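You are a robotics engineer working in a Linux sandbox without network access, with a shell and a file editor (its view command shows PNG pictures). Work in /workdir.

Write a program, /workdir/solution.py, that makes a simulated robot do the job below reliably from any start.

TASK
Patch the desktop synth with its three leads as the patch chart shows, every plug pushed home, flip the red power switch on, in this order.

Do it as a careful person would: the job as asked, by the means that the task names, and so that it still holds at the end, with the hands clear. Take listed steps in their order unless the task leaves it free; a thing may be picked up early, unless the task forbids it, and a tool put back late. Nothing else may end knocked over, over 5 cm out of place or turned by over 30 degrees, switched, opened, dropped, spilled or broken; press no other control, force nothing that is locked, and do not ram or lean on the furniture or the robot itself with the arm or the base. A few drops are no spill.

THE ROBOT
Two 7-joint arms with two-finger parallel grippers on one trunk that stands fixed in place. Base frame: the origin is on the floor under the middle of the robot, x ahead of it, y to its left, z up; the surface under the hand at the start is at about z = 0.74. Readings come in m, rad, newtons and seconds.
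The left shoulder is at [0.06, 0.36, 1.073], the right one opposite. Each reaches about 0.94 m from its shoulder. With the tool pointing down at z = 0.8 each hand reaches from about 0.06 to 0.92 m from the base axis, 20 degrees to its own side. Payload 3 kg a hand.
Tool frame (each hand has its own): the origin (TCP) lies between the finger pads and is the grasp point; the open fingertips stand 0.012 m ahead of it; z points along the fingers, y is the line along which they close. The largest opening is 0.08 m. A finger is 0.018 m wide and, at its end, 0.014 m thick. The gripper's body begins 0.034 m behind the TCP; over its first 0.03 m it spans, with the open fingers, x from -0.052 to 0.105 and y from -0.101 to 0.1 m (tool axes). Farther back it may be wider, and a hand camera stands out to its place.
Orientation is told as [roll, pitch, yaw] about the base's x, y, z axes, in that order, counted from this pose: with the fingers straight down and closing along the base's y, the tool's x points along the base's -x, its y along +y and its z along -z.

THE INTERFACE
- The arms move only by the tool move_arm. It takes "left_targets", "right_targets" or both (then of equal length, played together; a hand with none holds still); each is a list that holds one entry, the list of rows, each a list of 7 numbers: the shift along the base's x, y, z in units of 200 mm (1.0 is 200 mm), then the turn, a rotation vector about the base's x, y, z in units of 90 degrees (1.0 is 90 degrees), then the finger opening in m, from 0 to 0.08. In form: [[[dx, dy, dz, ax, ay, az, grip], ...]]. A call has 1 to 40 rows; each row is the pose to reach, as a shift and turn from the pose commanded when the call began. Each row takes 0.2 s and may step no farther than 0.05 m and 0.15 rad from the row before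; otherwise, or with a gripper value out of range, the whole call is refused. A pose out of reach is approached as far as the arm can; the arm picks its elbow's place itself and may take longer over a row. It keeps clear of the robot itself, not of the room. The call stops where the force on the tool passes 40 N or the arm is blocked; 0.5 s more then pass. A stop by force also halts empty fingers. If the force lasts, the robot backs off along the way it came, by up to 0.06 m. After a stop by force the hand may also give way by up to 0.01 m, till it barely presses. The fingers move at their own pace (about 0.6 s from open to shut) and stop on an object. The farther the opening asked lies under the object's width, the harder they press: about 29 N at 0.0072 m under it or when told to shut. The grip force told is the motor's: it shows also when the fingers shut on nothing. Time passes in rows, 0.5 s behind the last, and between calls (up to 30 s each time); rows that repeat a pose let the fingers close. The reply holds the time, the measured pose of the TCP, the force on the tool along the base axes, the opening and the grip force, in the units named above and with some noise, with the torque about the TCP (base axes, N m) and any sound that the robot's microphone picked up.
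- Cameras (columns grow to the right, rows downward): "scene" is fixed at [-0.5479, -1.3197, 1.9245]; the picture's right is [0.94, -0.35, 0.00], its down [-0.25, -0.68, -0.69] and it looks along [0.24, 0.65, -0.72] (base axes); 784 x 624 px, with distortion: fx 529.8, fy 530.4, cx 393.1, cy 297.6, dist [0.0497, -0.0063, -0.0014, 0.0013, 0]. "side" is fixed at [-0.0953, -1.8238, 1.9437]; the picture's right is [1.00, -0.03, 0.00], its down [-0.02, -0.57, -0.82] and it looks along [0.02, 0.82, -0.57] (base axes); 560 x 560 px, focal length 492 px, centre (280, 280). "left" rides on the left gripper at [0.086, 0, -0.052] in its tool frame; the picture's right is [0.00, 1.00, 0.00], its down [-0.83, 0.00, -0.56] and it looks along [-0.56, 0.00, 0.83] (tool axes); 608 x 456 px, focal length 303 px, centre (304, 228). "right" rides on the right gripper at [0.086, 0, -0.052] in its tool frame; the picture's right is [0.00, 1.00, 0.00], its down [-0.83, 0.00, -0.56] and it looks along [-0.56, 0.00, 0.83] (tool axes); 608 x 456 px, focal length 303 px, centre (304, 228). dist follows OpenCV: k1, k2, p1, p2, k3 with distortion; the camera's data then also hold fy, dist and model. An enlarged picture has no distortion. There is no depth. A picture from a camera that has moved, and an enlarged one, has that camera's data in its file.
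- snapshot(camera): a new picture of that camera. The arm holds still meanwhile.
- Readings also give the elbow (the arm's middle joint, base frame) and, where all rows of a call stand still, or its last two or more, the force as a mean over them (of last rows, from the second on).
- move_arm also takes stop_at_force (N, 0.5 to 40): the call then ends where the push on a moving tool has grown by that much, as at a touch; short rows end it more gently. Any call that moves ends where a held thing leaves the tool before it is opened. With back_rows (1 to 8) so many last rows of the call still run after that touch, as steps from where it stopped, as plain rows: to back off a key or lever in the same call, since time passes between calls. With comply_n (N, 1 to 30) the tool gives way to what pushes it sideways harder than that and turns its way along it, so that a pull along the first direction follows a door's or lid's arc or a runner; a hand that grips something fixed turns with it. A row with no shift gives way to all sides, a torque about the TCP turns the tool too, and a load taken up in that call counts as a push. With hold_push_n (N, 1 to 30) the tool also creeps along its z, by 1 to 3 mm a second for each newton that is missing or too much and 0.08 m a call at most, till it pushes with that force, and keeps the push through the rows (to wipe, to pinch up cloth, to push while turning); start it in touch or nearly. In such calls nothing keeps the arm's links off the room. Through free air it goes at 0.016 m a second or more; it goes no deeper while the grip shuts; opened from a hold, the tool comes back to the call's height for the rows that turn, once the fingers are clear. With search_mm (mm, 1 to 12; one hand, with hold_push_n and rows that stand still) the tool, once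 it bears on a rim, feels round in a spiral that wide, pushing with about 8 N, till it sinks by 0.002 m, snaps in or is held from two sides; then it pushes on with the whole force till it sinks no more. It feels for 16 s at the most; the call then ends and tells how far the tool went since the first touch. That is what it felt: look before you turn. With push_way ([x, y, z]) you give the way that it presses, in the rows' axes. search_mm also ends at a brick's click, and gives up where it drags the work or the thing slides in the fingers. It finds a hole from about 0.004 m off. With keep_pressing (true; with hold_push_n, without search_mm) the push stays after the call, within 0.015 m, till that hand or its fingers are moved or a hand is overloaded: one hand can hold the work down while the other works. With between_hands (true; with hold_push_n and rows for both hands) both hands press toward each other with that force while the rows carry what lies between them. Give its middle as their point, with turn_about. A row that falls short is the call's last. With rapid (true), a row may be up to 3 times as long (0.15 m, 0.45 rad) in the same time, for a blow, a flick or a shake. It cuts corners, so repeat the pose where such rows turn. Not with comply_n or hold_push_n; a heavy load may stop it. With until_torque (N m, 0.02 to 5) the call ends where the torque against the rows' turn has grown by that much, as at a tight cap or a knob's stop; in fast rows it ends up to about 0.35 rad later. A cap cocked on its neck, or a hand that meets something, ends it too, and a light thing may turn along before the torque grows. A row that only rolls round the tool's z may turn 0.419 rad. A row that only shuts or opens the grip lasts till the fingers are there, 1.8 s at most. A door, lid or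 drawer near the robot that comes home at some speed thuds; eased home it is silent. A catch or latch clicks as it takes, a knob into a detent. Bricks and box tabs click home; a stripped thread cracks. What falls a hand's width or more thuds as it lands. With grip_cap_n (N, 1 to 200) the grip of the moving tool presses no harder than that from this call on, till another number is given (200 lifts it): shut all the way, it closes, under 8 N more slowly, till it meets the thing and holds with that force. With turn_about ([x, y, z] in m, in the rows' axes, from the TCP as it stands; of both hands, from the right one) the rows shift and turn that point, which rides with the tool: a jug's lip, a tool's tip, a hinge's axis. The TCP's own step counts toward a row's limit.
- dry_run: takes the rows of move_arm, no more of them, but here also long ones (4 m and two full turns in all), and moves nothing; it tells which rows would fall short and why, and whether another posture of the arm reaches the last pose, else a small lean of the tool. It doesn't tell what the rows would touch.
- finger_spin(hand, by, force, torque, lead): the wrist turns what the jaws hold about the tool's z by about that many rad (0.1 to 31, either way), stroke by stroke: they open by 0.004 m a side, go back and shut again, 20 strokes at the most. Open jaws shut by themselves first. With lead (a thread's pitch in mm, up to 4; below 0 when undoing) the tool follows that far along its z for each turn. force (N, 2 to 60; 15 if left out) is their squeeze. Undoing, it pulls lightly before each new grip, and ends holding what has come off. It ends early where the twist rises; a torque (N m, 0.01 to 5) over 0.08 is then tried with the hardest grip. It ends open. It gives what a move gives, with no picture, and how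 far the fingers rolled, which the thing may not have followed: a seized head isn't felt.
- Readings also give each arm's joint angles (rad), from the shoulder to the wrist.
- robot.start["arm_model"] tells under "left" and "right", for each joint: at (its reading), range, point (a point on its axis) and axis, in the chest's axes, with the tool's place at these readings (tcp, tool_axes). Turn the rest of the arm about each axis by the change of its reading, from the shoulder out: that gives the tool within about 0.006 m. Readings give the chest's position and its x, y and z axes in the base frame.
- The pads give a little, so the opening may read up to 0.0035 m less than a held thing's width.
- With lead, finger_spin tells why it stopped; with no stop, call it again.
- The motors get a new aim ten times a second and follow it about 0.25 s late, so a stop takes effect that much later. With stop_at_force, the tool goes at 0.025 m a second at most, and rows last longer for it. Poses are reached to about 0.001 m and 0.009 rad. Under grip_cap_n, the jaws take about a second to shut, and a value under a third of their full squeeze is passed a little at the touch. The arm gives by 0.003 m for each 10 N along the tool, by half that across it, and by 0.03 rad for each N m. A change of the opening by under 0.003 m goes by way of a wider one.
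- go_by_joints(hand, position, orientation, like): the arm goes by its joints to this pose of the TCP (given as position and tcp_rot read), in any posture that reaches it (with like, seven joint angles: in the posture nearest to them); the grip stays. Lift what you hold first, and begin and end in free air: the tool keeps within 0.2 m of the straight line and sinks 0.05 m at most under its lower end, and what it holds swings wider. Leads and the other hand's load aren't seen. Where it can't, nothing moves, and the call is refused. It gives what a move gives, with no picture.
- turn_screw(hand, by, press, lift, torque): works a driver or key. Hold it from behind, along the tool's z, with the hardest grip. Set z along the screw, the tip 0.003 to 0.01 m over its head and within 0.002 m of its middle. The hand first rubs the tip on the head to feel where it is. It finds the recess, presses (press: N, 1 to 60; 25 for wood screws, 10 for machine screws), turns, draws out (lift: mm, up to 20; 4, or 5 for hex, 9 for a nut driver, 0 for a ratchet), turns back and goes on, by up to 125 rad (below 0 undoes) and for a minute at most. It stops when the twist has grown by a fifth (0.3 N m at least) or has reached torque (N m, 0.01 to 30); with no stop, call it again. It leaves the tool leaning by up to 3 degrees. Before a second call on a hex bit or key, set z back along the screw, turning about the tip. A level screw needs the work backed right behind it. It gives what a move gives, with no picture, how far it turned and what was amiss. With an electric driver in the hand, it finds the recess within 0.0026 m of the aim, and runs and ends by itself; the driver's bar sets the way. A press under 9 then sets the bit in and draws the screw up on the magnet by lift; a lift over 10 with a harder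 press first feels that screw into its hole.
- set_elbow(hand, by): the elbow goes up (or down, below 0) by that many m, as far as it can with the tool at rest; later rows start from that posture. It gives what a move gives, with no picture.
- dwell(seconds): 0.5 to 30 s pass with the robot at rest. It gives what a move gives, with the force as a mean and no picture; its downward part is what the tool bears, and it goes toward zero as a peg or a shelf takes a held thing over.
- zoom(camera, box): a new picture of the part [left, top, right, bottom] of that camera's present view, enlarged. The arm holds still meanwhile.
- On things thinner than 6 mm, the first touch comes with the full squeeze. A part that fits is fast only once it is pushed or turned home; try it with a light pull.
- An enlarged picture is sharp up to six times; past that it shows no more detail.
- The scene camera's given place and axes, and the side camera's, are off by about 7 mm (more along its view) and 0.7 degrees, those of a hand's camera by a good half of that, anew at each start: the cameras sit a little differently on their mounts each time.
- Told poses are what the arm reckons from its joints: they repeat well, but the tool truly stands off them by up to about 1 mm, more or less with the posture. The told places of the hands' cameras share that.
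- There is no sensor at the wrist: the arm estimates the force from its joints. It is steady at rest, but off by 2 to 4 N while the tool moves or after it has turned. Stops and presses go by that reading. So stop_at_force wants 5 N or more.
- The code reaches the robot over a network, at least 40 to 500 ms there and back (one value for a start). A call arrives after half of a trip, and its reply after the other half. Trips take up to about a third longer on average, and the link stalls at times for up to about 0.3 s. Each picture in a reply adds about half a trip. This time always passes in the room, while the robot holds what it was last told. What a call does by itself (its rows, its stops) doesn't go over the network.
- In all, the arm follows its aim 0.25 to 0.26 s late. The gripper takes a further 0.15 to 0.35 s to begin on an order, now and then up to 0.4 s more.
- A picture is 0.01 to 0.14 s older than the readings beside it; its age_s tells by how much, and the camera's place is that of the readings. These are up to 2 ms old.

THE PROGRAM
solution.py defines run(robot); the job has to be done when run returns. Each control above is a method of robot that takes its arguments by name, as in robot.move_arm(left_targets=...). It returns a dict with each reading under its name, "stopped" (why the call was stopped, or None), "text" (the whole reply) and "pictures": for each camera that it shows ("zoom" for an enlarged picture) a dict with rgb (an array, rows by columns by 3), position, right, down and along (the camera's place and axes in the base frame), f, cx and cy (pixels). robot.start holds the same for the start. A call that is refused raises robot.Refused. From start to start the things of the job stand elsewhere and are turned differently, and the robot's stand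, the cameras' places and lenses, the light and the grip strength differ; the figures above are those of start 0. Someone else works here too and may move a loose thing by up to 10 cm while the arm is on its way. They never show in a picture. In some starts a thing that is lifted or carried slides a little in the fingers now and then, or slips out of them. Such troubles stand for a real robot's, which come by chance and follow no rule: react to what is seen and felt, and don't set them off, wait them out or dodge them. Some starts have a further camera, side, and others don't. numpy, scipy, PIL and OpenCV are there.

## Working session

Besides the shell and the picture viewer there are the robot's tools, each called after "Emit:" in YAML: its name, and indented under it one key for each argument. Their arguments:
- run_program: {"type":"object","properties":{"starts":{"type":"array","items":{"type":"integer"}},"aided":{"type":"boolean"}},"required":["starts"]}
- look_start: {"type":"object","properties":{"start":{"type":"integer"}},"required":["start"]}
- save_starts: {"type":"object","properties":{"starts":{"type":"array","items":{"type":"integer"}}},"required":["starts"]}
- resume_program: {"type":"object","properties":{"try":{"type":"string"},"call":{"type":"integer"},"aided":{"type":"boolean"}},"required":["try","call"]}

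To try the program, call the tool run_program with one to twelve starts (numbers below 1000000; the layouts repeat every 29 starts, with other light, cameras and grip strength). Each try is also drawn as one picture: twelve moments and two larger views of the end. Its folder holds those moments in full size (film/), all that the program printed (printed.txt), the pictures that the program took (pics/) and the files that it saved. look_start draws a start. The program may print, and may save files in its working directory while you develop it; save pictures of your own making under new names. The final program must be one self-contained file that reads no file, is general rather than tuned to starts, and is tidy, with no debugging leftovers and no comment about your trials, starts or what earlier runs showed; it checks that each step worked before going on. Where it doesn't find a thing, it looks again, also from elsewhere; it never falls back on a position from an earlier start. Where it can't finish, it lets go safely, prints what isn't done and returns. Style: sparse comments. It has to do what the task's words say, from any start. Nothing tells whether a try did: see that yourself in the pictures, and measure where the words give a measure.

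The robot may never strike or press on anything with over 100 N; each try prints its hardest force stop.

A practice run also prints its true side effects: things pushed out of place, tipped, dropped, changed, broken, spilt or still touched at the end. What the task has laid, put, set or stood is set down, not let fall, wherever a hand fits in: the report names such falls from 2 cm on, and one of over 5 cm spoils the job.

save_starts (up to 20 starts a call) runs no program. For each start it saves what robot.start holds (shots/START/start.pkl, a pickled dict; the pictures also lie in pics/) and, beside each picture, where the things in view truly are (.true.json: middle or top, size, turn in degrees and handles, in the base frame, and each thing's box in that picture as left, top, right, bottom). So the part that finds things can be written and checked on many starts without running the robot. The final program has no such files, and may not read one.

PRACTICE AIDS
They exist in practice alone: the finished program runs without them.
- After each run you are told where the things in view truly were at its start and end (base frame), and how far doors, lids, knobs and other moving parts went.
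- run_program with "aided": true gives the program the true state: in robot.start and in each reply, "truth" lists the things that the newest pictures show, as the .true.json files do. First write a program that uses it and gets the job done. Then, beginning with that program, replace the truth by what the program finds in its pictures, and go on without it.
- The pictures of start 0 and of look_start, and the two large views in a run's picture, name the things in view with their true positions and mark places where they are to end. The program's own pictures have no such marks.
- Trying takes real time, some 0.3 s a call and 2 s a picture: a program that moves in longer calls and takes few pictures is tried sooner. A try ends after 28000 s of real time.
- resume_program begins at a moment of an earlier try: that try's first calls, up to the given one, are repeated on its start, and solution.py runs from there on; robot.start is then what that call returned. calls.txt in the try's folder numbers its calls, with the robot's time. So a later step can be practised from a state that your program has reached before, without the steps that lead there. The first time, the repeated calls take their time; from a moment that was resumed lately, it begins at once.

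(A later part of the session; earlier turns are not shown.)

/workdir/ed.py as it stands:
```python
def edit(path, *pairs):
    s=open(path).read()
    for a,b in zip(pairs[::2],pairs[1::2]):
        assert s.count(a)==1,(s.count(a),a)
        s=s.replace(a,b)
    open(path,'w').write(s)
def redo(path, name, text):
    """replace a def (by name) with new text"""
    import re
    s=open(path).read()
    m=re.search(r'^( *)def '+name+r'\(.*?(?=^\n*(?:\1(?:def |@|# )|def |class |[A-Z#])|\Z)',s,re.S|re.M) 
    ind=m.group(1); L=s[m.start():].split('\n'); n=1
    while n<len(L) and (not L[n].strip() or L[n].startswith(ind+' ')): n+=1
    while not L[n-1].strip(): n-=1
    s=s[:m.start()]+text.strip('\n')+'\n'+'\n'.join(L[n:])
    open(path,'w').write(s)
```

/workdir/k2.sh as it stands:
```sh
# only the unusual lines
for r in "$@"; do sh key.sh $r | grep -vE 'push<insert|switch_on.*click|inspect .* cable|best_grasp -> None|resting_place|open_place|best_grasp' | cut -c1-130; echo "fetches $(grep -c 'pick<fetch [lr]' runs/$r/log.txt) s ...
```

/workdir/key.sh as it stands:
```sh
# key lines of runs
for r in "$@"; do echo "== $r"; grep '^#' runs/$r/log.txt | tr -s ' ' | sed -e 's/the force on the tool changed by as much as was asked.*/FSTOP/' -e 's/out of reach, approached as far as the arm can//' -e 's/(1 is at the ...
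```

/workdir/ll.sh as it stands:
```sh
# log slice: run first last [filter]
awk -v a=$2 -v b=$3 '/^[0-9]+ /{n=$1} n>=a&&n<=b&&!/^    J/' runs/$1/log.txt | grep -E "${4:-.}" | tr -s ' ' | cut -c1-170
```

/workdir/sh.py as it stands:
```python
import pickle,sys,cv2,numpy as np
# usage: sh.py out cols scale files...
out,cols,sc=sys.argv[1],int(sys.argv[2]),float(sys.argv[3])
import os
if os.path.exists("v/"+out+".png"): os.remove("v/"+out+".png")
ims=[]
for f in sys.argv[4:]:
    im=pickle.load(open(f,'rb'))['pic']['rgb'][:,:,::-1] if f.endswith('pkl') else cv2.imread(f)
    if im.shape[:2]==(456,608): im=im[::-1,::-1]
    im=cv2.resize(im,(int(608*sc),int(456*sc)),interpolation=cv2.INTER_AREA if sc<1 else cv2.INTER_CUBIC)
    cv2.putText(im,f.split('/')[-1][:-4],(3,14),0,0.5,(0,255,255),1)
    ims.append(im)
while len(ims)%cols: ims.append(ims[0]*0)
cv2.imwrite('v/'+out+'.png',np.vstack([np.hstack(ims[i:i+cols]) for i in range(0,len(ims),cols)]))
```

Emit:
run_program:
  starts: [524,532,533,534,535,536,537,538,539,540,541,543]

```text
start 524: the program ran to its end; ended at 921 s after 438 calls; force stops 0; side effects: none; picture: runs/035_start524/film.png
truly, at the start (base frame, m): yellow synth lead middle [0.562, -0.313, 0.743]; yellow synth plug middle [0.668, -0.259, 0.747], turned -73.0 degrees; yellow synth plug middle [0.68, -0.299, 0.747], turned -73.0 degrees; green synth lead middle [0.524, -0.218, 0.743]; green synth plug middle [0.526, -0.099, 0.747], turned -11.0 degrees; green synth plug middle [0.567, -0.107, 0.747], turned -11.0 degrees; purple synth lead middle [0.64, 0.256, 0.743]; purple synth plug middle [0.744, 0.197, 0.747], turned -130.0 degrees; purple synth plug middle [0.717, 0.165, 0.747], turned -130.0 degrees; red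 power switch middle [0.779, -0.183, 0.856], turned to -14.0 degrees (shut -14.0, open 14.0); thumb nut middle [0.656, -0.537, 0.892], turned -90.0 degrees; valve guard middle [0.656, -0.605, 0.859], turned -90.0 degrees; valve middle [0.656, -0.579, 0.828], turned -90.0 degrees; thumb nut middle [0.656, -0.673, 0.892], turned -90.0 degrees
truly, at the end (base frame, m): yellow synth lead middle [0.632, -0.061, 0.776]; yellow synth plug middle [0.729, -0.132, 0.814], turned -91.0 degrees; yellow synth plug middle [0.728, 0.02, 0.774], turned -90.0 degrees; green synth lead middle [0.618, -0.103, 0.777]; green synth plug middle [0.73, -0.04, 0.774], turned -90.0 degrees; green synth plug middle [0.729, -0.168, 0.814], turned -91.0 degrees; purple synth lead middle [0.629, -0.131, 0.776]; purple synth plug middle [0.729, -0.198, 0.774], turned -91.0 degrees; purple synth plug middle [0.73, -0.07, 0.814], turned -90.0 degrees; red power switch middle [0.78, -0.183, 0.856], turned to 13.8 degrees (shut -14.0, open 14.0); desktop synth cutoff knob middle [0.803, -0.127, 0.86], turned to 75.0 degrees (shut -140.0, open 140.0); desktop synth volume knob middle [0.804, -0.075, 0.86], turned to -60.0 degrees (shut -140.0, open 140.0); thumb nut middle [0.656, -0.537, 0.892], turned -90.0 degrees; desktop synth tune knob middle [0.804, 0.035, 0.86], turned to -20.0 degrees (shut -140.0, open 140.0); desktop synth speed knob middle [0.804, -0.02, 0.86], turned to 40.0 degrees (shut -140.0, open 140.0); desktop synth middle [0.798, -0.075, 0.797], turned -90.0 degrees
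truly, parts that move: red power switch turns from -14 (shut) to 14 (open) degrees: -14 at the start, -14 to 14 on the way, 13.8 at the end; desktop synth cutoff knob turns from -140 (shut) to 140 (open) degrees: 75 at the start, 75 to 75 on the way, 75 at the end; desktop synth volume knob turns from -140 (shut) to 140 (open) degrees: -60 at the start, -60 to -60 on the way, -60 at the end; desktop synth tune knob turns from -140 (shut) to 140 (open) degrees: -20 at the start, -20 to -20 on the way, -20 at the end; desktop synth speed knob turns from -140 (shut) to 140 (open) degrees: 40 at the start, 40 to 40 on the way, 40 at the end

start 532: the program ran to its end; ended at 954 s after 353 calls; force stops 0; side effects: none; picture: runs/035_start532/film.png
truly, at the start (base frame, m): yellow synth lead middle [0.592, -0.181, 0.743]; yellow synth plug middle [0.711, -0.171, 0.747], turned -96.0 degrees; yellow synth plug middle [0.707, -0.213, 0.747], turned -95.0 degrees; green synth lead middle [0.643, -0.002, 0.743]; green synth plug middle [0.654, 0.116, 0.747], turned -16.0 degrees; green synth plug middle [0.695, 0.105, 0.747], turned -16.0 degrees; purple synth lead middle [0.564, 0.301, 0.743]; purple synth plug middle [0.681, 0.282, 0.747], turned -109.0 degrees; purple synth plug middle [0.667, 0.243, 0.747], turned -109.0 degrees; red power switch middle [0.824, -0.088, 0.856], turned to -14.0 degrees (shut -14.0, open 14.0); thumb nut middle [0.656, -0.437, 0.892], turned -90.0 degrees; valve guard middle [0.656, -0.505, 0.859], turned -90.0 degrees; valve middle [0.656, -0.479, 0.828], turned -90.0 degrees; desktop synth cutoff knob middle [0.844, -0.031, 0.86], turned to 75.0 degrees (shut -140.0, open 140.0); thumb nut middle [0.656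, -0.573, 0.892], turned -90.0 degrees
truly, at the end (base frame, m): yellow synth lead middle [0.67, 0.022, 0.775]; yellow synth plug middle [0.771, -0.042, 0.814], turned -86.0 degrees; yellow synth plug middle [0.759, 0.11, 0.774], turned -85.0 degrees; green synth lead middle [0.658, -0.021, 0.774]; green synth plug middle [0.763, 0.05, 0.774], turned -85.0 degrees; green synth plug middle [0.774, -0.077, 0.814], turned -86.0 degrees; purple synth lead middle [0.672, -0.048, 0.773]; purple synth plug middle [0.776, -0.108, 0.774], turned -86.0 degrees; purple synth plug middle [0.765, 0.02, 0.814], turned -85.0 degrees; red power switch middle [0.825, -0.088, 0.856], turned to 13.8 degrees (shut -14.0, open 14.0); thumb nut middle [0.656, -0.437, 0.892], turned -90.0 degrees; desktop synth tune knob middle [0.832, 0.131, 0.86], turned to -20.0 degrees (shut -140.0, open 140.0); valve guard middle [0.656, -0.505, 0.859], turned -90.0 degrees; valve middle [0.656, -0.479, 0.828], turned -90.0 degrees; scrap tray middle [0.671, -0.331, 0.754], turned -87.0 degrees; desktop synth speed knob middle [0.836, 0.076, 0.86], turned to 40.0 degrees (shut -140.0, open 140.0)
truly, parts that move: red power switch turns from -14 (shut) to 14 (open) degrees: -14 at the start, -14 to 13.9 on the way, 13.8 at the end; desktop synth cutoff knob turns from -140 (shut) to 140 (open) degrees: 75 at the start, 75 to 75 on the way, 75 at the end; desktop synth tune knob turns from -140 (shut) to 140 (open) degrees: -20 at the start, -20 to -20 on the way, -20 at the end; desktop synth speed knob turns from -140 (shut) to 140 (open) degrees: 40 at the start, 40 to 40 on the way, 40 at the end; desktop synth volume knob turns from -140 (shut) to 140 (open) degrees: -60 at the start, -60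 to -60 on the way, -60 at the end

start 533: the program ran to its end; ended at 658 s after 268 calls; force stops 0; side effects: none; picture: runs/035_start533/film.png
truly, at the start (base frame, m): yellow synth lead middle [0.567, -0.228, 0.743]; yellow synth plug middle [0.686, -0.227, 0.747], turned -99.0 degrees; yellow synth plug middle [0.679, -0.268, 0.747], turned -99.0 degrees; green synth lead middle [0.477, -0.017, 0.743]; green synth plug middle [0.526, 0.092, 0.747], turned -35.0 degrees; green synth plug middle [0.56, 0.068, 0.747], turned -35.0 degrees; purple synth lead middle [0.52, 0.211, 0.743]; purple synth plug middle [0.633, 0.25, 0.747], turned -81.0 degrees; purple synth plug middle [0.639, 0.209, 0.747], turned -81.0 degrees; red power switch middle [0.696, -0.123, 0.856], turned to -14.0 degrees (shut -14.0, open 14.0); desktop synth tune knob middle [0.738, 0.092, 0.86], turned to -20.0 degrees (shut -140.0, open 140.0); desktop synth speed knob middle [0.734, 0.037, 0.86], turned to 40.0 degrees (shut -140.0, open 140.0); thumb nut middle [0.606, -0.487, 0.892], turned -90.0 degrees; desktop synth volume knob middle [0.729, -0.018, 0.86], turned to -60.0 degrees (shut -140.0, open 140.0); desktop synth cutoff knob middle [0.725, -0.069, 0.86], turned to 75.0 degrees (shut -140.0, open 140.0); valve guard middle [0.606, -0.555, 0.859], turned -90.0 degrees
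truly, at the end (base frame, m): yellow synth lead middle [0.559, 0.009, 0.775]; yellow synth plug middle [0.651, -0.069, 0.814], turned -95.0 degrees; yellow synth plug middle [0.662, 0.083, 0.774], turned -94.0 degrees; green synth lead middle [0.543, -0.031, 0.775]; green synth plug middle [0.658, 0.023, 0.774], turned -94.0 degrees; green synth plug middle [0.648, -0.104, 0.814], turned -95.0 degrees; purple synth lead middle [0.551, -0.059, 0.773]; purple synth plug middle [0.644, -0.135, 0.774], turned -95.0 degrees; purple synth plug middle [0.655, -0.007, 0.814], turned -94.0 degrees; red power switch middle [0.697, -0.123, 0.856], turned to 14.0 degrees (shut -14.0, open 14.0); thumb nut middle [0.606, -0.487, 0.892], turned -90.0 degrees; desktop synth cutoff knob middle [0.725, -0.069, 0.86], turned to 75.0 degrees (shut -140.0, open 140.0); desktop synth tune knob middle [0.738, 0.092, 0.86], turned to -20.0 degrees (shut -140.0, open 140.0); desktop synth speed knob middle [0.734, 0.037, 0.86], turned to 40.0 degrees (shut -140.0, open 140.0); desktop synth volume knob middle [0.729, -0.018, 0.86], turned to -60.0 degrees (shut -140.0, open 140.0); scrap tray middle [0.62, -0.375, 0.754], turned -88.0 degrees
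truly, parts that move: red power switch turns from -14 (shut) to 14 (open) degrees: -14 at the start, -14 to 14 on the way, 14 at the end; desktop synth tune knob turns from -140 (shut) to 140 (open) degrees: -20 at the start, -20 to -20 on the way, -20 at the end; desktop synth speed knob turns from -140 (shut) to 140 (open) degrees: 40 at the start, 40 to 40 on the way, 40 at the end; desktop synth volume knob turns from -140 (shut) to 140 (open) degrees: -60 at the start, -60 to -60 on the way, -60 at the end; desktop synth cutoff knob turns from -140 (shut) to 140 (open) degrees: 75 at the start, 75 to 75 on the way, 75 at the end

start 534: the program ran to its end; ended at 769 s after 299 calls; force stops 0; side effects: none; picture: runs/035_start534/film.png
truly, at the start (base frame, m): yellow synth lead middle [0.608, -0.234, 0.743]; yellow synth plug middle [0.721, -0.196, 0.747], turned -82.0 degrees; yellow synth plug middle [0.727, -0.237, 0.747], turned -82.0 degrees; green synth lead middle [0.63, 0.003, 0.743]; green synth plug middle [0.607, 0.119, 0.747], turned 1.0 degrees; green synth plug middle [0.649, 0.12, 0.747], turned 1.0 degrees; purple synth lead middle [0.759, 0.303, 0.743]; purple synth plug middle [0.877, 0.291, 0.747], turned -106.0 degrees; purple synth plug middle [0.866, 0.251, 0.747], turned -106.0 degrees; red power switch middle [0.809, -0.06, 0.856], turned to -14.0 degrees (shut -14.0, open 14.0); thumb nut middle [0.656, -0.437, 0.892], turned -90.0 degrees; valve guard middle [0.656, -0.505, 0.859], turned -90.0 degrees
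truly, at the end (base frame, m): yellow synth lead middle [0.674, 0.074, 0.775]; yellow synth plug middle [0.764, -0.006, 0.814], turned -95.0 degrees; yellow synth plug middle [0.777, 0.146, 0.774], turned -94.0 degrees; green synth lead middle [0.656, 0.033, 0.775]; green synth plug middle [0.772, 0.086, 0.774], turned -95.0 degrees; green synth plug middle [0.761, -0.041, 0.814], turned -95.0 degrees; purple synth lead middle [0.665, 0.004, 0.773]; purple synth plug middle [0.758, -0.072, 0.774], turned -96.0 degrees; purple synth plug middle [0.769, 0.056, 0.814], turned -94.0 degrees; red power switch middle [0.81, -0.06, 0.856], turned to 13.8 degrees (shut -14.0, open 14.0); thumb nut middle [0.656, -0.437, 0.892], turned -90.0 degrees; valve guard middle [0.656, -0.505, 0.859], turned -90.0 degrees; desktop synth tune knob middle [0.853, 0.155, 0.86], turned to -20.0 degrees (shut -140.0, open 140.0); valve middle [0.656, -0.479, 0.828], turned -90.0 degrees; scrap tray middle [0.67, -0.325, 0.754], turned -88.0 degrees; desktop synth speed knob middle [0.848, 0.1, 0.86], turned to 40.0 degrees (shut -140.0, open 140.0)
truly, parts that move: red power switch turns from -14 (shut) to 14 (open) degrees: -14 at the start, -14 to 14 on the way, 13.8 at the end; desktop synth tune knob turns from -140 (shut) to 140 (open) degrees: -20 at the start, -20 to -20 on the way, -20 at the end; desktop synth speed knob turns from -140 (shut) to 140 (open) degrees: 40 at the start, 40 to 40 on the way, 40 at the end; desktop synth volume knob turns from -140 (shut) to 140 (open) degrees: -60 at the start, -60 to -60 on the way, -60 at the end; desktop synth cutoff knob turns from -140 (shut) to 140 (open) degrees: 75 at the start, 75 to 75 on the way, 75 at the end; preamp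 gain knob turns from -140 (shut) to 140 (open) degrees: -140 at the start, -140 to -140 on the way, -140 at the end

start 535: the program ran to its end; ended at 639 s after 292 calls; force stops 0; side effects: none; picture: runs/035_start535/film.png
truly, at the start (base frame, m): yellow synth lead middle [0.596, -0.098, 0.743]; yellow synth plug middle [0.715, -0.098, 0.747], turned -100.0 degrees; yellow synth plug middle [0.707, -0.14, 0.747], turned -100.0 degrees; green synth lead middle [0.665, 0.068, 0.743]; green synth plug middle [0.617, 0.177, 0.747], turned 14.0 degrees; green synth plug middle [0.657, 0.187, 0.747], turned 14.0 degrees; purple synth lead middle [0.586, 0.315, 0.743]; purple synth plug middle [0.693, 0.366, 0.747], turned -75.0 degrees; purple synth plug middle [0.705, 0.326, 0.747], turned -74.0 degrees; red power switch middle [0.746, -0.021, 0.856], turned to -14.0 degrees (shut -14.0, open 14.0); thumb nut middle [0.606, -0.387, 0.892], turned -90.0 degrees; valve guard middle [0.606, -0.455, 0.859], turned -90.0 degrees; valve middle [0.606, -0.429, 0.828], turned -90.0 degrees; thumb nut middle [0.606, -0.523, 0.892], turned -90.0 degrees; desktop synth tune knob middle [0.774, 0.197, 0.86], turned to -20.0 degrees (shut -140.0, open 140.0); desktop synth speed knob middle [0.773, 0.142, 0.86], turned to 40.0 degrees (shut -140.0, open 140.0)
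truly, at the end (base frame, m): yellow synth lead middle [0.6, 0.103, 0.775]; yellow synth plug middle [0.697, 0.03, 0.814], turned -91.0 degrees; yellow synth plug middle [0.699, 0.183, 0.774], turned -90.0 degrees; green synth lead middle [0.586, 0.062, 0.775]; green synth plug middle [0.697, 0.123, 0.774], turned -91.0 degrees; green synth plug middle [0.695, -0.005, 0.814], turned -91.0 degrees; purple synth lead middle [0.598, 0.034, 0.773]; purple synth plug middle [0.696, -0.036, 0.774], turned -92.0 degrees; purple synth plug middle [0.698, 0.093, 0.814], turned -90.0 degrees; red power switch middle [0.747, -0.021, 0.856], turned to 14.0 degrees (shut -14.0, open 14.0); thumb nut middle [0.606, -0.387, 0.892], turned -90.0 degrees; valve guard middle [0.606, -0.455, 0.859], turned -90.0 degrees; valve middle [0.606, -0.429, 0.828], turned -90.0 degrees; desktop synth tune knob middle [0.774, 0.197, 0.86], turned to -20.0 degrees (shut -140.0, open 140.0); desktop synth speed knob middle [0.773, 0.142, 0.86], turned to 40.0 degrees (shut -140.0, open 140.0); thumb nut middle [0.606, -0.523, 0.892], turned -90.0 degrees
truly, parts that move: red power switch turns from -14 (shut) to 14 (open) degrees: -14 at the start, -14 to 14 on the way, 14 at the end; desktop synth tune knob turns from -140 (shut) to 140 (open) degrees: -20 at the start, -20 to -20 on the way, -20 at the end; desktop synth speed knob turns from -140 (shut) to 140 (open) degrees: 40 at the start, 40 to 40 on the way, 40 at the end; desktop synth volume knob turns from -140 (shut) to 140 (open) degrees: -60 at the start, -60 to -60 on the way, -60 at the end; desktop synth cutoff knob turns from -140 (shut) to 140 (open) degrees: 75 at the start, 75 to 75 on the way, 75 at the end; preamp gain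 knob turns from -140 (shut) to 140 (open) degrees: -140 at the start, -140 to -140 on the way, -140 at the end

start 536: the program ran to its end; ended at 640 s after 273 calls; force stops 0; side effects: none; picture: runs/035_start536/film.png
truly, at the start (base frame, m): yellow synth lead middle [0.556, -0.191, 0.743]; yellow synth plug middle [0.674, -0.206, 0.747], turned -108.0 degrees; yellow synth plug middle [0.661, -0.246, 0.747], turned -108.0 degrees; green synth lead middle [0.615, -0.138, 0.747]; green synth plug middle [0.584, -0.029, 0.747], turned 15.0 degrees; green synth plug middle [0.624, -0.019, 0.747], turned 15.0 degrees; purple synth lead middle [0.505, 0.145, 0.743]; purple synth plug middle [0.621, 0.174, 0.747], turned -86.0 degrees; purple synth plug middle [0.624, 0.132, 0.747], turned -86.0 degrees; red power switch middle [0.753, -0.112, 0.856], turned to -14.0 degrees (shut -14.0, open 14.0); thumb nut middle [0.606, -0.487, 0.892], turned -90.0 degrees; valve guard middle [0.606, -0.555, 0.859], turned -90.0 degrees; valve middle [0.606, -0.529, 0.828], turned -90.0 degrees; scrap tray middle [0.62, -0.375, 0.754], turned -88.0 degrees; desktop synth tune knob middle [0.793, 0.104, 0.86], turned to -20.0 degrees (shut -140.0, open 140.0); thumb nut middle [0.606, -0.623, 0.892], turned -90.0 degrees
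truly, at the end (base frame, m): yellow synth lead middle [0.615, 0.02, 0.777]; yellow synth plug middle [0.707, -0.058, 0.814], turned -95.0 degrees; yellow synth plug middle [0.718, 0.094, 0.774], turned -93.0 degrees; green synth lead middle [0.601, -0.016, 0.77]; green synth plug middle [0.713, 0.034, 0.774], turned -94.0 degrees; green synth plug middle [0.705, -0.093, 0.814], turned -94.0 degrees; purple synth lead middle [0.609, -0.048, 0.773]; purple synth plug middle [0.702, -0.124, 0.774], turned -95.0 degrees; purple synth plug middle [0.712, 0.004, 0.814], turned -94.0 degrees; red power switch middle [0.754, -0.112, 0.856], turned to 14.0 degrees (shut -14.0, open 14.0); thumb nut middle [0.606, -0.487, 0.892], turned -90.0 degrees; desktop synth tune knob middle [0.793, 0.104, 0.86], turned to -20.0 degrees (shut -140.0, open 140.0); desktop synth cutoff knob middle [0.782, -0.058, 0.86], turned to 75.0 degrees (shut -140.0, open 140.0); scrap tray middle [0.62, -0.375, 0.754], turned -88.0 degrees; desktop synth speed knob middle [0.789, 0.049, 0.86], turned to 40.0 degrees (shut -140.0, open 140.0); valve guard middle [0.606, -0.555, 0.859], turned -90.0 degrees
truly, parts that move: red power switch turns from -14 (shut) to 14 (open) degrees: -14 at the start, -14 to 14 on the way, 14 at the end; desktop synth tune knob turns from -140 (shut) to 140 (open) degrees: -20 at the start, -20 to -20 on the way, -20 at the end; desktop synth cutoff knob turns from -140 (shut) to 140 (open) degrees: 75 at the start, 75 to 75 on the way, 75 at the end; desktop synth speed knob turns from -140 (shut) to 140 (open) degrees: 40 at the start, 40 to 40 on the way, 40 at the end; desktop synth volume knob turns from -140 (shut) to 140 (open) degrees: -60 at the start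, -60 to -60 on the way, -60 at the end

start 537: the program ran to its end; ended at 848 s after 345 calls; force stops 0; side effects: none; picture: runs/035_start537/film.png
truly, at the start (base frame, m): yellow synth lead middle [0.651, -0.26, 0.743]; yellow synth plug middle [0.744, -0.19, 0.747], turned -58.0 degrees; yellow synth plug middle [0.766, -0.226, 0.747], turned -58.0 degrees; green synth lead middle [0.681, 0.056, 0.743]; green synth plug middle [0.663, 0.173, 0.747], turned -1.0 degrees; green synth plug middle [0.705, 0.172, 0.747], turned -1.0 degrees; purple synth lead middle [0.738, 0.273, 0.743]; purple synth plug middle [0.854, 0.297, 0.747], turned -88.0 degrees; purple synth plug middle [0.856, 0.255, 0.747], turned -88.0 degrees; red power switch middle [0.812, -0.079, 0.856], turned to -14.0 degrees (shut -14.0, open 14.0); thumb nut middle [0.706, -0.437, 0.892], turned -90.0 degrees; valve guard middle [0.706, -0.505, 0.859], turned -90.0 degrees; valve middle [0.706, -0.479, 0.828], turned -90.0 degrees; desktop synth cutoff knob middle [0.832, -0.022, 0.86], turned to 75.0 degrees (shut -140.0, open 140.0); scrap tray middle [0.72, -0.325, 0.754], turned -88.0 degrees; desktop synth tune knob middle [0.819, 0.14, 0.86], turned to -20.0 degrees (shut -140.0, open 140.0)
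truly, at the end (base frame, m): yellow synth lead middle [0.657, 0.03, 0.776]; yellow synth plug middle [0.759, -0.033, 0.814], turned -86.0 degrees; yellow synth plug middle [0.747, 0.119, 0.774], turned -85.0 degrees; green synth lead middle [0.646, -0.014, 0.777]; green synth plug middle [0.751, 0.059, 0.774], turned -85.0 degrees; green synth plug middle [0.762, -0.068, 0.814], turned -86.0 degrees; purple synth lead middle [0.659, -0.039, 0.773]; purple synth plug middle [0.764, -0.099, 0.774], turned -86.0 degrees; purple synth plug middle [0.754, 0.029, 0.814], turned -85.0 degrees; red power switch middle [0.813, -0.079, 0.856], turned to 13.9 degrees (shut -14.0, open 14.0); thumb nut middle [0.706, -0.437, 0.892], turned -90.0 degrees; desktop synth tune knob middle [0.819, 0.14, 0.86], turned to -20.0 degrees (shut -140.0, open 140.0); desktop synth speed knob middle [0.824, 0.085, 0.86], turned to 40.0 degrees (shut -140.0, open 140.0); valve guard middle [0.706, -0.505, 0.859], turned -90.0 degrees; valve middle [0.706, -0.479, 0.828], turned -90.0 degrees; scrap tray middle [0.72, -0.325, 0.754], turned -88.0 degrees
truly, parts that move: red power switch turns from -14 (shut) to 14 (open) degrees: -14 at the start, -14 to 14 on the way, 13.9 at the end; desktop synth cutoff knob turns from -140 (shut) to 140 (open) degrees: 75 at the start, 75 to 75 on the way, 75 at the end; desktop synth tune knob turns from -140 (shut) to 140 (open) degrees: -20 at the start, -20 to -20 on the way, -20 at the end; desktop synth speed knob turns from -140 (shut) to 140 (open) degrees: 40 at the start, 40 to 40 on the way, 40 at the end; desktop synth volume knob turns from -140 (shut) to 140 (open) degrees: -60 at the start, -60 to -60 on the way, -60 at the end

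start 538: the program ran to its end; ended at 675 s after 277 calls; force stops 0; side effects: none; picture: runs/035_start538/film.png
truly, at the start (base frame, m): yellow synth lead middle [0.612, -0.099, 0.743]; yellow synth plug middle [0.727, -0.127, 0.747], turned -114.0 degrees; yellow synth plug middle [0.71, -0.166, 0.747], turned -114.0 degrees; green synth lead middle [0.525, -0.026, 0.743]; green synth plug middle [0.533, 0.092, 0.747], turned -14.0 degrees; green synth plug middle [0.574, 0.082, 0.747], turned -14.0 degrees; purple synth lead middle [0.634, 0.377, 0.743]; purple synth plug middle [0.743, 0.33, 0.747], turned -124.0 degrees; purple synth plug middle [0.719, 0.295, 0.747], turned -124.0 degrees; red power switch middle [0.755, -0.043, 0.856], turned to -14.0 degrees (shut -14.0, open 14.0); thumb nut middle [0.656, -0.387, 0.892], turned -90.0 degrees; desktop synth tune knob middle [0.772, 0.176, 0.86], turned to -20.0 degrees (shut -140.0, open 140.0); desktop synth speed knob middle [0.774, 0.121, 0.86], turned to 40.0 degrees (shut -140.0, open 140.0); valve guard middle [0.656, -0.455, 0.859], turned -90.0 degrees; valve middle [0.656, -0.429, 0.828], turned -90.0 degrees; desktop synth volume knob middle [0.776, 0.066, 0.86], turned to -60.0 degrees (shut -140.0, open 140.0)
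truly, at the end (base frame, m): yellow synth lead middle [0.604, 0.073, 0.775]; yellow synth plug middle [0.704, 0.005, 0.814], turned -88.0 degrees; yellow synth plug middle [0.698, 0.158, 0.774], turned -87.0 degrees; green synth lead middle [0.592, 0.03, 0.774]; green synth plug middle [0.7, 0.098, 0.774], turned -88.0 degrees; green synth plug middle [0.705, -0.03, 0.814], turned -88.0 degrees; purple synth lead middle [0.605, 0.004, 0.773]; purple synth plug middle [0.706, -0.061, 0.774], turned -89.0 degrees; purple synth plug middle [0.702, 0.068, 0.814], turned -87.0 degrees; red power switch middle [0.756, -0.043, 0.856], turned to 13.7 degrees (shut -14.0, open 14.0); thumb nut middle [0.656, -0.387, 0.892], turned -90.0 degrees; valve guard middle [0.656, -0.455, 0.859], turned -90.0 degrees; desktop synth tune knob middle [0.772, 0.176, 0.86], turned to -20.0 degrees (shut -140.0, open 140.0); valve middle [0.656, -0.429, 0.828], turned -90.0 degrees; desktop synth speed knob middle [0.774, 0.121, 0.86], turned to 40.0 degrees (shut -140.0, open 140.0); thumb nut middle [0.656, -0.523, 0.892], turned -90.0 degrees
truly, parts that move: red power switch turns from -14 (shut) to 14 (open) degrees: -14 at the start, -14 to 13.7 on the way, 13.7 at the end; desktop synth tune knob turns from -140 (shut) to 140 (open) degrees: -20 at the start, -20 to -20 on the way, -20 at the end; desktop synth speed knob turns from -140 (shut) to 140 (open) degrees: 40 at the start, 40 to 40 on the way, 40 at the end; desktop synth volume knob turns from -140 (shut) to 140 (open) degrees: -60 at the start, -60 to -60 on the way, -60 at the end; desktop synth cutoff knob turns from -140 (shut) to 140 (open) degrees: 75 at the start, 75 to 75 on the way, 75 at the end

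start 539: the program ran to its end; ended at 738 s after 289 calls; force stops 0; side effects: none; picture: runs/035_start539/film.png
truly, at the start (base frame, m): yellow synth lead middle [0.688, -0.384, 0.743]; yellow synth plug middle [0.787, -0.318, 0.747], turned -66.0 degrees; yellow synth plug middle [0.804, -0.356, 0.747], turned -66.0 degrees; green synth lead middle [0.528, -0.211, 0.743]; green synth plug middle [0.508, -0.094, 0.747], turned 0.0 degrees; green synth plug middle [0.55, -0.094, 0.747], turned 0.0 degrees; purple synth lead middle [0.641, 0.146, 0.743]; purple synth plug middle [0.76, 0.14, 0.747], turned -103.0 degrees; purple synth plug middle [0.75, 0.099, 0.747], turned -103.0 degrees; red power switch middle [0.703, -0.222, 0.856], turned to -14.0 degrees (shut -14.0, open 14.0); thumb nut middle [0.606, -0.587, 0.892], turned -90.0 degrees; desktop synth cutoff knob middle [0.735, -0.17, 0.86], turned to 75.0 degrees (shut -140.0, open 140.0); desktop synth tune knob middle [0.757, -0.009, 0.86], turned to -20.0 degrees (shut -140.0, open 140.0); desktop synth volume knob middle [0.742, -0.118, 0.86], turned to -60.0 degrees (shut -140.0, open 140.0); desktop synth speed knob middle [0.749, -0.064, 0.86], turned to 40.0 degrees (shut -140.0, open 140.0); scrap tray middle [0.62, -0.475, 0.754], turned -88.0 degrees
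truly, at the end (base frame, m): yellow synth lead middle [0.574, -0.081, 0.777]; yellow synth plug middle [0.682, -0.014, 0.774], turned 83.0 degrees; yellow synth plug middle [0.66, -0.165, 0.814], turned 82.0 degrees; green synth lead middle [0.555, -0.121, 0.776]; green synth plug middle [0.673, -0.074, 0.774], turned -98.0 degrees; green synth plug middle [0.656, -0.2, 0.814], turned -98.0 degrees; purple synth lead middle [0.561, -0.149, 0.774]; purple synth plug middle [0.651, -0.23, 0.774], turned -99.0 degrees; purple synth plug middle [0.669, -0.103, 0.814], turned -98.0 degrees; red power switch middle [0.704, -0.222, 0.856], turned to 13.8 degrees (shut -14.0, open 14.0); desktop synth cutoff knob middle [0.735, -0.17, 0.86], turned to 75.0 degrees (shut -140.0, open 140.0); desktop synth volume knob middle [0.742, -0.118, 0.86], turned to -60.0 degrees (shut -140.0, open 140.0); desktop synth speed knob middle [0.749, -0.064, 0.86], turned to 40.0 degrees (shut -140.0, open 140.0); desktop synth middle [0.736, -0.117, 0.797], turned -98.0 degrees; desktop synth tune knob middle [0.757, -0.009, 0.86], turned to -20.0 degrees (shut -140.0, open 140.0); teal band t-shirt middle [0.627, 0.434, 0.766], its own corners (two of the hem, then the upper outer ends) [[0.645, 0.426, 0.741], [0.611, 0.485, 0.741], [0.589, 0.521, 0.745], [0.693, 0.361, 0.741]], the middle of its top edge [0.627, 0.549, 0.741], 24% lying open
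truly, parts that move: red power switch turns from -14 (shut) to 14 (open) degrees: -14 at the start, -14 to 14 on the way, 13.8 at the end; desktop synth cutoff knob turns from -140 (shut) to 140 (open) degrees: 75 at the start, 75 to 75 on the way, 75 at the end; desktop synth tune knob turns from -140 (shut) to 140 (open) degrees: -20 at the start, -20 to -20 on the way, -20 at the end; desktop synth volume knob turns from -140 (shut) to 140 (open) degrees: -60 at the start, -60 to -60 on the way, -60 at the end; desktop synth speed knob turns from -140 (shut) to 140 (open) degrees: 40 at the start, 40 to 40 on the way, 40 at the end; preamp gain knob turns from -140 (shut) to 140 (open) degrees: -140 at the start, -140 to -140 on the way, -140 at the end

start 540: the program ran to its end; ended at 596 s after 264 calls; force stops 0; side effects: none; picture: runs/035_start540/film.png
truly, at the start (base frame, m): yellow synth lead middle [0.556, -0.114, 0.743]; yellow synth plug middle [0.674, -0.125, 0.747], turned -105.0 degrees; yellow synth plug middle [0.663, -0.165, 0.747], turned -105.0 degrees; green synth lead middle [0.565, -0.036, 0.745]; green synth plug middle [0.61, 0.075, 0.747], turned -32.0 degrees; green synth plug middle [0.645, 0.051, 0.747], turned -32.0 degrees; purple synth lead middle [0.547, 0.241, 0.743]; purple synth plug middle [0.666, 0.241, 0.747], turned -100.0 degrees; purple synth plug middle [0.659, 0.2, 0.747], turned -100.0 degrees; red power switch middle [0.782, -0.121, 0.856], turned to -14.0 degrees (shut -14.0, open 14.0); thumb nut middle [0.606, -0.487, 0.892], turned -90.0 degrees
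truly, at the end (base frame, m): yellow synth lead middle [0.639, 0.004, 0.775]; yellow synth plug middle [0.734, -0.07, 0.814], turned -92.0 degrees; yellow synth plug middle [0.738, 0.083, 0.774], turned -91.0 degrees; green synth lead middle [0.624, -0.038, 0.774]; green synth plug middle [0.736, 0.023, 0.774], turned -91.0 degrees; green synth plug middle [0.733, -0.105, 0.814], turned -92.0 degrees; purple synth lead middle [0.634, -0.065, 0.773]; purple synth plug middle [0.732, -0.136, 0.774], turned -92.0 degrees; purple synth plug middle [0.734, -0.007, 0.814], turned -91.0 degrees; red power switch middle [0.783, -0.121, 0.856], turned to 13.8 degrees (shut -14.0, open 14.0); thumb nut middle [0.606, -0.487, 0.892], turned -90.0 degrees; desktop synth tune knob middle [0.812, 0.096, 0.86], turned to -20.0 degrees (shut -140.0, open 140.0); desktop synth cutoff knob middle [0.808, -0.066, 0.86], turned to 75.0 degrees (shut -140.0, open 140.0); scrap tray middle [0.62, -0.375, 0.754], turned -88.0 degrees; desktop synth speed knob middle [0.811, 0.041, 0.86], turned to 40.0 degrees (shut -140.0, open 140.0); valve guard middle [0.606, -0.555, 0.859], turned -90.0 degrees
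truly, parts that move: red power switch turns from -14 (shut) to 14 (open) degrees: -14 at the start, -14 to 14 on the way, 13.8 at the end; desktop synth tune knob turns from -140 (shut) to 140 (open) degrees: -20 at the start, -20 to -20 on the way, -20 at the end; desktop synth cutoff knob turns from -140 (shut) to 140 (open) degrees: 75 at the start, 75 to 75 on the way, 75 at the end; desktop synth speed knob turns from -140 (shut) to 140 (open) degrees: 40 at the start, 40 to 40 on the way, 40 at the end; desktop synth volume knob turns from -140 (shut) to 140 (open) degrees: -60 at the start, -60 to -60 on the way, -60 at the end

start 541: the program ran to its end; ended at 1051 s after 450 calls; force stops 1, the hardest at 40 N; side effects: none; picture: runs/035_start541/film.png
truly, at the start (base frame, m): yellow synth lead middle [0.73, -0.269, 0.743]; yellow synth plug middle [0.844, -0.237, 0.747], turned -85.0 degrees; yellow synth plug middle [0.848, -0.279, 0.747], turned -85.0 degrees; green synth lead middle [0.663, -0.022, 0.743]; green synth plug middle [0.604, 0.081, 0.747], turned 19.0 degrees; green synth plug middle [0.644, 0.095, 0.747], turned 19.0 degrees; purple synth lead middle [0.657, 0.24, 0.743]; purple synth plug middle [0.774, 0.263, 0.747], turned -89.0 degrees; purple synth plug middle [0.775, 0.221, 0.747], turned -89.0 degrees; red power switch middle [0.763, -0.146, 0.856], turned to -14.0 degrees (shut -14.0, open 14.0); thumb nut middle [0.606, -0.487, 0.892], turned -90.0 degrees; desktop synth tune knob middle [0.78, 0.072, 0.86], turned to -20.0 degrees (shut -140.0, open 140.0); valve guard middle [0.606, -0.555, 0.859], turned -90.0 degrees; valve middle [0.606, -0.529, 0.828], turned -90.0 degrees; desktop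 synth speed knob middle [0.782, 0.017, 0.86], turned to 40.0 degrees (shut -140.0, open 140.0); thumb nut middle [0.606, -0.623, 0.892], turned -90.0 degrees
truly, at the end (base frame, m): yellow synth lead middle [0.614, -0.032, 0.775]; yellow synth plug middle [0.714, -0.099, 0.814], turned -88.0 degrees; yellow synth plug middle [0.706, 0.053, 0.774], turned -87.0 degrees; green synth lead middle [0.601, -0.073, 0.775]; green synth plug middle [0.709, -0.006, 0.774], turned -87.0 degrees; green synth plug middle [0.714, -0.134, 0.814], turned -88.0 degrees; purple synth lead middle [0.614, -0.1, 0.774]; purple synth plug middle [0.715, -0.165, 0.774], turned -88.0 degrees; purple synth plug middle [0.711, -0.036, 0.814], turned -87.0 degrees; red power switch middle [0.767, -0.147, 0.856], turned to 14.0 degrees (shut -14.0, open 14.0); thumb nut middle [0.606, -0.487, 0.892], turned -90.0 degrees; desktop synth cutoff knob middle [0.787, -0.09, 0.86], turned to 75.0 degrees (shut -140.0, open 140.0); desktop synth tune knob middle [0.78, 0.072, 0.86], turned to -20.0 degrees (shut -140.0, open 140.0); scrap tray middle [0.62, -0.378, 0.754], turned -87.0 degrees; desktop synth volume knob middle [0.785, -0.038, 0.86], turned to -60.0 degrees (shut -140.0, open 140.0); valve guard middle [0.606, -0.555, 0.859], turned -90.0 degrees
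truly, parts that move: red power switch turns from -14 (shut) to 14 (open) degrees: -14 at the start, -14 to 14 on the way, 14 at the end; desktop synth tune knob turns from -140 (shut) to 140 (open) degrees: -20 at the start, -20 to -20 on the way, -20 at the end; desktop synth speed knob turns from -140 (shut) to 140 (open) degrees: 40 at the start, 40 to 40 on the way, 40 at the end; desktop synth cutoff knob turns from -140 (shut) to 140 (open) degrees: 75 at the start, 75 to 75 on the way, 75 at the end; desktop synth volume knob turns from -140 (shut) to 140 (open) degrees: -60 at the start, -60 to -60 on the way, -60 at the end; preamp gain knob turns from -140 (shut) to 140 (open) degrees: -140 at the start, -140 to -140 on the way, -140 at the end

start 543: the program ran to its end; ended at 824 s after 370 calls; force stops 0; side effects: none; picture: runs/035_start543/film.png
truly, at the start (base frame, m): yellow synth lead middle [0.699, -0.226, 0.743]; yellow synth plug middle [0.817, -0.215, 0.747], turned -95.0 degrees; yellow synth plug middle [0.813, -0.257, 0.747], turned -95.0 degrees; green synth lead middle [0.566, -0.034, 0.743]; green synth plug middle [0.521, 0.076, 0.747], turned 12.0 degrees; green synth plug middle [0.562, 0.085, 0.747], turned 12.0 degrees; purple synth lead middle [0.559, 0.253, 0.743]; purple synth plug middle [0.677, 0.235, 0.747], turned -109.0 degrees; purple synth plug middle [0.663, 0.195, 0.747], turned -109.0 degrees; red power switch middle [0.675, -0.146, 0.856], turned to -14.0 degrees (shut -14.0, open 14.0); desktop synth tune knob middle [0.703, 0.072, 0.86], turned to -20.0 degrees (shut -140.0, open 140.0); desktop synth speed knob middle [0.702, 0.017, 0.86], turned to 40.0 degrees (shut -140.0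, open 140.0); thumb nut middle [0.606, -0.487, 0.892], turned -90.0 degrees; desktop synth volume knob middle [0.702, -0.038, 0.86], turned to -60.0 degrees (shut -140.0, open 140.0); desktop synth cutoff knob middle [0.701, -0.09, 0.86], turned to 75.0 degrees (shut -140.0, open 140.0); valve guard middle [0.606, -0.555, 0.859], turned -90.0 degrees
truly, at the end (base frame, m): yellow synth lead middle [0.532, -0.025, 0.775]; yellow synth plug middle [0.628, -0.097, 0.814], turned -91.0 degrees; yellow synth plug middle [0.629, 0.056, 0.774], turned -89.0 degrees; green synth lead middle [0.518, -0.067, 0.774]; green synth plug middle [0.628, -0.004, 0.774], turned -90.0 degrees; green synth plug middle [0.629, -0.132, 0.814], turned -90.0 degrees; purple synth lead middle [0.529, -0.095, 0.773]; purple synth plug middle [0.628, -0.163, 0.774], turned -91.0 degrees; purple synth plug middle [0.629, -0.034, 0.814], turned -90.0 degrees; red power switch middle [0.68, -0.147, 0.856], turned to 13.8 degrees (shut -14.0, open 14.0); thumb nut middle [0.606, -0.487, 0.892], turned -90.0 degrees; desktop synth cutoff knob middle [0.703, -0.091, 0.86], turned to 75.0 degrees (shut -140.0, open 140.0); desktop synth tune knob middle [0.704, 0.071, 0.86], turned to -20.0 degrees (shut -140.0, open 140.0); desktop synth volume knob middle [0.703, -0.039, 0.86], turned to -60.0 degrees (shut -140.0, open 140.0); desktop synth speed knob middle [0.703, 0.016, 0.86], turned to 40.0 degrees (shut -140.0, open 140.0); scrap tray middle [0.62, -0.375, 0.754], turned -88.0 degrees
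truly, parts that move: red power switch turns from -14 (shut) to 14 (open) degrees: -14 at the start, -14 to 14 on the way, 13.8 at the end; desktop synth tune knob turns from -140 (shut) to 140 (open) degrees: -20 at the start, -20 to -20 on the way, -20 at the end; desktop synth speed knob turns from -140 (shut) to 140 (open) degrees: 40 at the start, 40 to 40 on the way, 40 at the end; desktop synth volume knob turns from -140 (shut) to 140 (open) degrees: -60 at the start, -60 to -60 on the way, -60 at the end; desktop synth cutoff knob turns from -140 (shut) to 140 (open) degrees: 75 at the start, 75 to 75 on the way, 75 at the end
```

```bash
cd /workdir; cp dev/act.py dev/act_035.py; for r in 524 532 533 534 535 536 537 538 539 540 541 543; do sh k2.sh 035_start$r; done | grep -v 'way_out' | cut -c1-112
```

```text
== 035_start524
117 put_down<fetch !! ["stopped in row 8 (left hand): FSTOP
148 SETBACK something lies on the purple plug measure<insert
182 SETBACK something lies on the purple plug measure<insert
217 SETBACK something lies on the purple plug measure<insert
421 out  -0.0011 0.0008 -0.0007 0.0000 -0.0002 0.0059 -0.0011 0.0007 -0.0002 -0.0002 -0.0001 0.0058 -0.0012 0.00
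fetches 2 snaps 6
== 035_start532
244 t672 fit_held_plug purple -> P[-79, 6, 104]0/-11 0.4250285
244 SETBACK something lies on the purple plug measure<insert
337 out  -0.0016 -0.0017 -0.0017 0.0001 0.0008 -0.0002
fetches 4 snaps 6
== 035_start533
252 out  -0.0019 -0.0009 -0.0002 0.0001 0.0003 -0.0002
fetches 0 snaps 6
== 035_start534
34 bring<patch !! ["stopped in row 29 (right hand): FSTOP
281 out  -0.0019 -0.0016 -0.0016 0.0005 -0.0001 -0.0004
fetches 2 snaps 6
== 035_start535
273 out  0.0007 -0.0014 -0.0006 0.0010 -0.0006 0.0003
fetches 2 snaps 6
== 035_start536
257 out  -0.0006 -0.0016 0.0001 0.0001 -0.0001 0.0003
fetches 0 snaps 6
== 035_start537
151 pick<bring !! ['stopped in row 1 (left hand): the held thing left the tool; the commanded pose is now the me
328 out  -0.0014 -0.0016 -0.0013 0.0031 0.0030 -0.0004 -0.0022 -0.0017 -0.0003 -0.0001 -0.0001 -0.0003
fetches 6 snaps 6
== 035_start538
86 enter<insert !! ["stopped in row 15 (right hand): FSTOP
260 out  -0.0019 -0.0018 -0.0013 0.0036 -0.0002 -0.0003 -0.0021 -0.0019 -0.0006 -0.0001 -0.0003 -0.0004
fetches 0 snaps 6
== 035_start539
173 pick<bring !! ['stopped in row 1 (right hand): the held thing left the tool; the commanded pose is now the m
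273 out  -0.0017 -0.0017 -0.0007 -0.0000 -0.0003 -0.0000
fetches 2 snaps 6
== 035_start540
247 out  -0.0021 -0.0016 -0.0015 0.0001 0.0010 -0.0000
fetches 0 snaps 6
== 035_start541
93 out  0.0025 0.0023
174 straddle<pick !! ['stopped in row 11 (left hand): the force on the tool passed its limit at 40 N (the readin
322 t783 fit_held_plug purple -> P[-74, 5, 107]-0/29 0.7615541
326 t786 fit_held_plug purple -> P[-73, 5, 108]-0/29 0.78609025
330 t788 fit_held_plug purple -> P[-72, 5, 107]-0/29 0.7522432
330 SETBACK the purple plug doesn't go into AMP IN insert<patch
434 out  -0.0002 -0.0004 0.0009 0.0043 0.0035 -0.0001 -0.0002 -0.0000 0.0008 0.0006 -0.0002 -0.0003
fetches 10 snaps 6
== 035_start543
74 put_down<fetch !! ["stopped in row 19 (right hand): FSTOP
76 put_down<fetch !! ["stopped in row 5 (right hand): FSTOP
276 enter<insert !! ["stopped in row 15 (left hand): FSTOP
302 out  0.0007 -0.0018 0.0003 -0.0002 0.0038 0.0002 -0.0018 0.0006 -0.0003 0.0035
354 out  0.0006 -0.0018 0.0005 0.0001 -0.0002 0.0010
fetches 6 snaps 6
```

```bash
cd /workdir && sh key.sh 035_start524 | sed -n '8,36p' | cut -c1-120; sh ll.sh 035_start541 166 178 | grep -v clear_h | cut -c1-130; sh key.sh 035_start541 | grep -E '^(29|30|31)[0-9] ' | cut -c1-120;  sh key.sh 035_start532 | grep -E '^(22|23|24)[0-9] ' | cut -c1-120; ls runs/035_start524/p{12,15,16,19,22,23}* | xargs -n1 basename | tr '\n' ' '
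```

```text
95 push<insert !! ["stopped in row 5 (right hand): FSTOP
105 t223 inspect purple -> purple ['P[-28, 245, 7]-40/0', 'P[-1, 277, 7]-39/0'] cable20
105 t223 best_grasp -> None
105 t223 best_grasp -> G(left P[-28, 245, 7]-40/0 skew0 lean6 op28 c0.2)
105 t223 open_place FILTER OUT -> 0.5166 [-225, -3, 14]-20
105 t223 best_grasp -> G(left P[-1, 277, 7]-39/0 skew0 lean6 op28 c0.2)
105 t223 open_place FILTER OUT -> 0.3518 [-170, 303, 14]-19
117 put_down<fetch !! ["stopped in row 8 (left hand): FSTOP
126 t271 inspect purple -> purple ['P[-154, 300, 6]-24/0'] cable21
126 t271 best_grasp -> G(right P[-154, 300, 6]-24/0 skew0 lean30 op28 c0.4)
148 SETBACK something lies on the purple plug measure<insert
148 t347 resting_place purple -> [-120, -184, 16]0
162 t374 inspect purple -> purple ['P[-152, -186, 7]-173/0', 'P[-105, -185, 7]7/-1'] cable13
182 SETBACK something lies on the purple plug measure<insert
182 t419 resting_place purple -> [-120, -184, 16]0
197 t446 inspect purple -> purple ['P[-111, -181, 7]-11/0'] cable22
217 SETBACK something lies on the purple plug measure<insert
217 t491 resting_place purple -> [-120, -184, 16]0
232 t519 inspect purple -> purple ['P[-107, -183, 7]-11/0'] cable22
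232 t519 best_grasp -> G(right P[-107, -183, 7]-11/0 skew-10 lean30 op32 c0.5)
255 push<insert !! ["stopped in row 7 (right hand): FSTOP
268 t591 inspect purple -> purple ['P[-88, -233, 7]-44/0'] cable23
269 t591 inspect yellow -> yellow ['P[-138, 241, 7]71/-0'] cable21
270 t591 inspect green -> green ['P[-46, -10, 7]-3/0'] cable24
295 push<insert !! ["stopped in row 7 (right hand): FSTOP
298 push<insert !! ["stopped in row 2 (right hand): FSTOP
311 t672 inspect yellow -> yellow ['P[-138, 241, 7]71/0'] cable23
312 t672 inspect purple -> purple ['P[-88, -233, 7]-44/0'] cable22
312 t672 best_grasp -> G(right P[-88, -233, 7]-44/0 skew0 lean18 op28 c0.2)
167 snapshot left survey<patch
168 snapshot right survey<patch
169 zoom left inspect<patch
# 169 t402 inspect purple -> purple ['P[58, 258, 6]-1/0', 'P[59, 300, 6]-1/0'] cable23
# 169 t402 best_grasp -> G(left P[59, 300, 6]-1/0 skew0 lean30 op28 c0.1)
# 169 t402 landing FILTER OUT -> -0.1840
170 t407 fly<straddle l [755.8 264.9 929.3] [ 0.1 -10.2 1.1] F [-0.1, 0.8, -0.3] w27.7
170 t407 fly<straddle r [ 421.1 -549.1 1100.1] [ 0.1 0.3 -0.1] F [-2.5, -0.3, 3.6] w80.2
171 t412 straddle<pick l [755.6 265.1 830.5] [ 0.3 -30.1 1.1] F [1.0, 1.8, 0.7] w27.7
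172 zoom left straddle<pick
173 t417 straddle<pick l [755.5 264.2 771. ] [ -0.3 -29.9 1.4] F [2.2, -1.6, -1.5] w27.7
174 t420 straddle<pick l [755.1 264.7 755.8] [ -0.2 -29.9 1.4] F [-0.1, 0.3, 1.2] w27.7
# 174 straddle<pick !! ['stopped in row 11 (left hand): the force on the tool passed its limit at 40 N (the readings are from afte
175 t422 pick<bring l [755.2 264.5 755.7] [ -0.3 -29.9 1.4] F [2.2, 2.4, 0.3] w13.7
176 t423 pick<bring l [755.2 264.5 755.7] [ -0.3 -29.9 1.4] F [2.6, 1.9, 0.1] w12.9
177 t426 bring<patch l [756.1 264.7 795.6] [ -0.3 -29.9 1.4] F [-3.8, -1.2, -0.5] w12.9
178 t434 bring<patch l [578.1 259.2 813.3] [-0.1 -9.9 1.1] F [-0.2, 1.0, 1.8] w12.5
304 t736 inspect purple -> purple ['P[-115, -273, 7]-57/0'] cable24
304 t736 best_grasp -> G(right P[-115, -273, 7]-57/0 skew0 lean18 op20 c0.5)
223 t612 inspect yellow -> yellow ['P[-166, 242, 7]81/0'] cable23
224 t612 inspect purple -> purple ['P[-135, -275, 6]-68/0'] cable21
224 t612 best_grasp -> G(right P[-135, -275, 6]-68/0 skew0 lean18 op20 c0.7)
244 t672 fit_held_plug purple -> P[-79, 6, 104]0/-11 0.4250285
244 SETBACK something lies on the purple plug measure<insert
244 t672 resting_place purple -> [-120, -244, 15]-28
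p123.pkl p124.pkl p125.pkl p126.pkl p129.pkl p160.pkl p161.pkl p162.pkl p166.pkl p194.pkl p195.pkl p196.pkl p197.pkl p229.pkl p230.pkl p231.pkl p232.pkl p236.pkl ls: cannot access 'runs/035_start524/p15*': No such file or directory
```

```bash
cd /workdir && R=runs/035_start524; python sh.py a 4 0.62 $R/p126.pkl $R/p129.pkl $R/p162.pkl $R/p232.pkl runs/035_start532/p244.pkl runs/035_start532/p228.pkl runs/035_start541/p322.pkl $(ls runs/035_start541/p30[5-9].pkl | head -1) || ls runs/035_start532/p22*
```

```text
runs/035_start532/p221.pkl
runs/035_start532/p222.pkl
runs/035_start532/p223.pkl
runs/035_start532/p224.pkl
runs/035_start532/p227.pklTraceback (most recent call last):
  File "/workdir/sh.py", line 8, in <module>
    im=pickle.load(open(f,'rb'))['pic']['rgb'][:,:,::-1] if f.endswith('pkl') else cv2.imread(f)
                   ~~~~^^^^^^^^
FileNotFoundError: [Errno 2] No such file or directory: 'runs/035_start532/p228.pkl'
```

View /workdir/v/a.png

```text
The path /workdir/v/a.png does not exist. Please provide a valid path.
```

```bash
cd /workdir && python - <<'E'
from ed import *
edit('sh.py',"for f in sys.argv[4:]:\n","for f in sys.argv[4:]:\n    if not os.path.exists(f):\n        import glob; f=min(glob.glob(f[:-7]+'*.pkl'),key=lambda g:abs(int(g[-7:-4])-int(f[-7:-4])))\n")
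E
R=runs/035_start524; python sh.py a 4 0.62 $R/p126.pkl $R/p129.pkl $R/p162.pkl $R/p232.pkl runs/035_start532/p244.pkl runs/035_start532/p227.pkl runs/035_start541/p322.pkl runs/035_start541/p307.pkl
```

```text
(no output)
```

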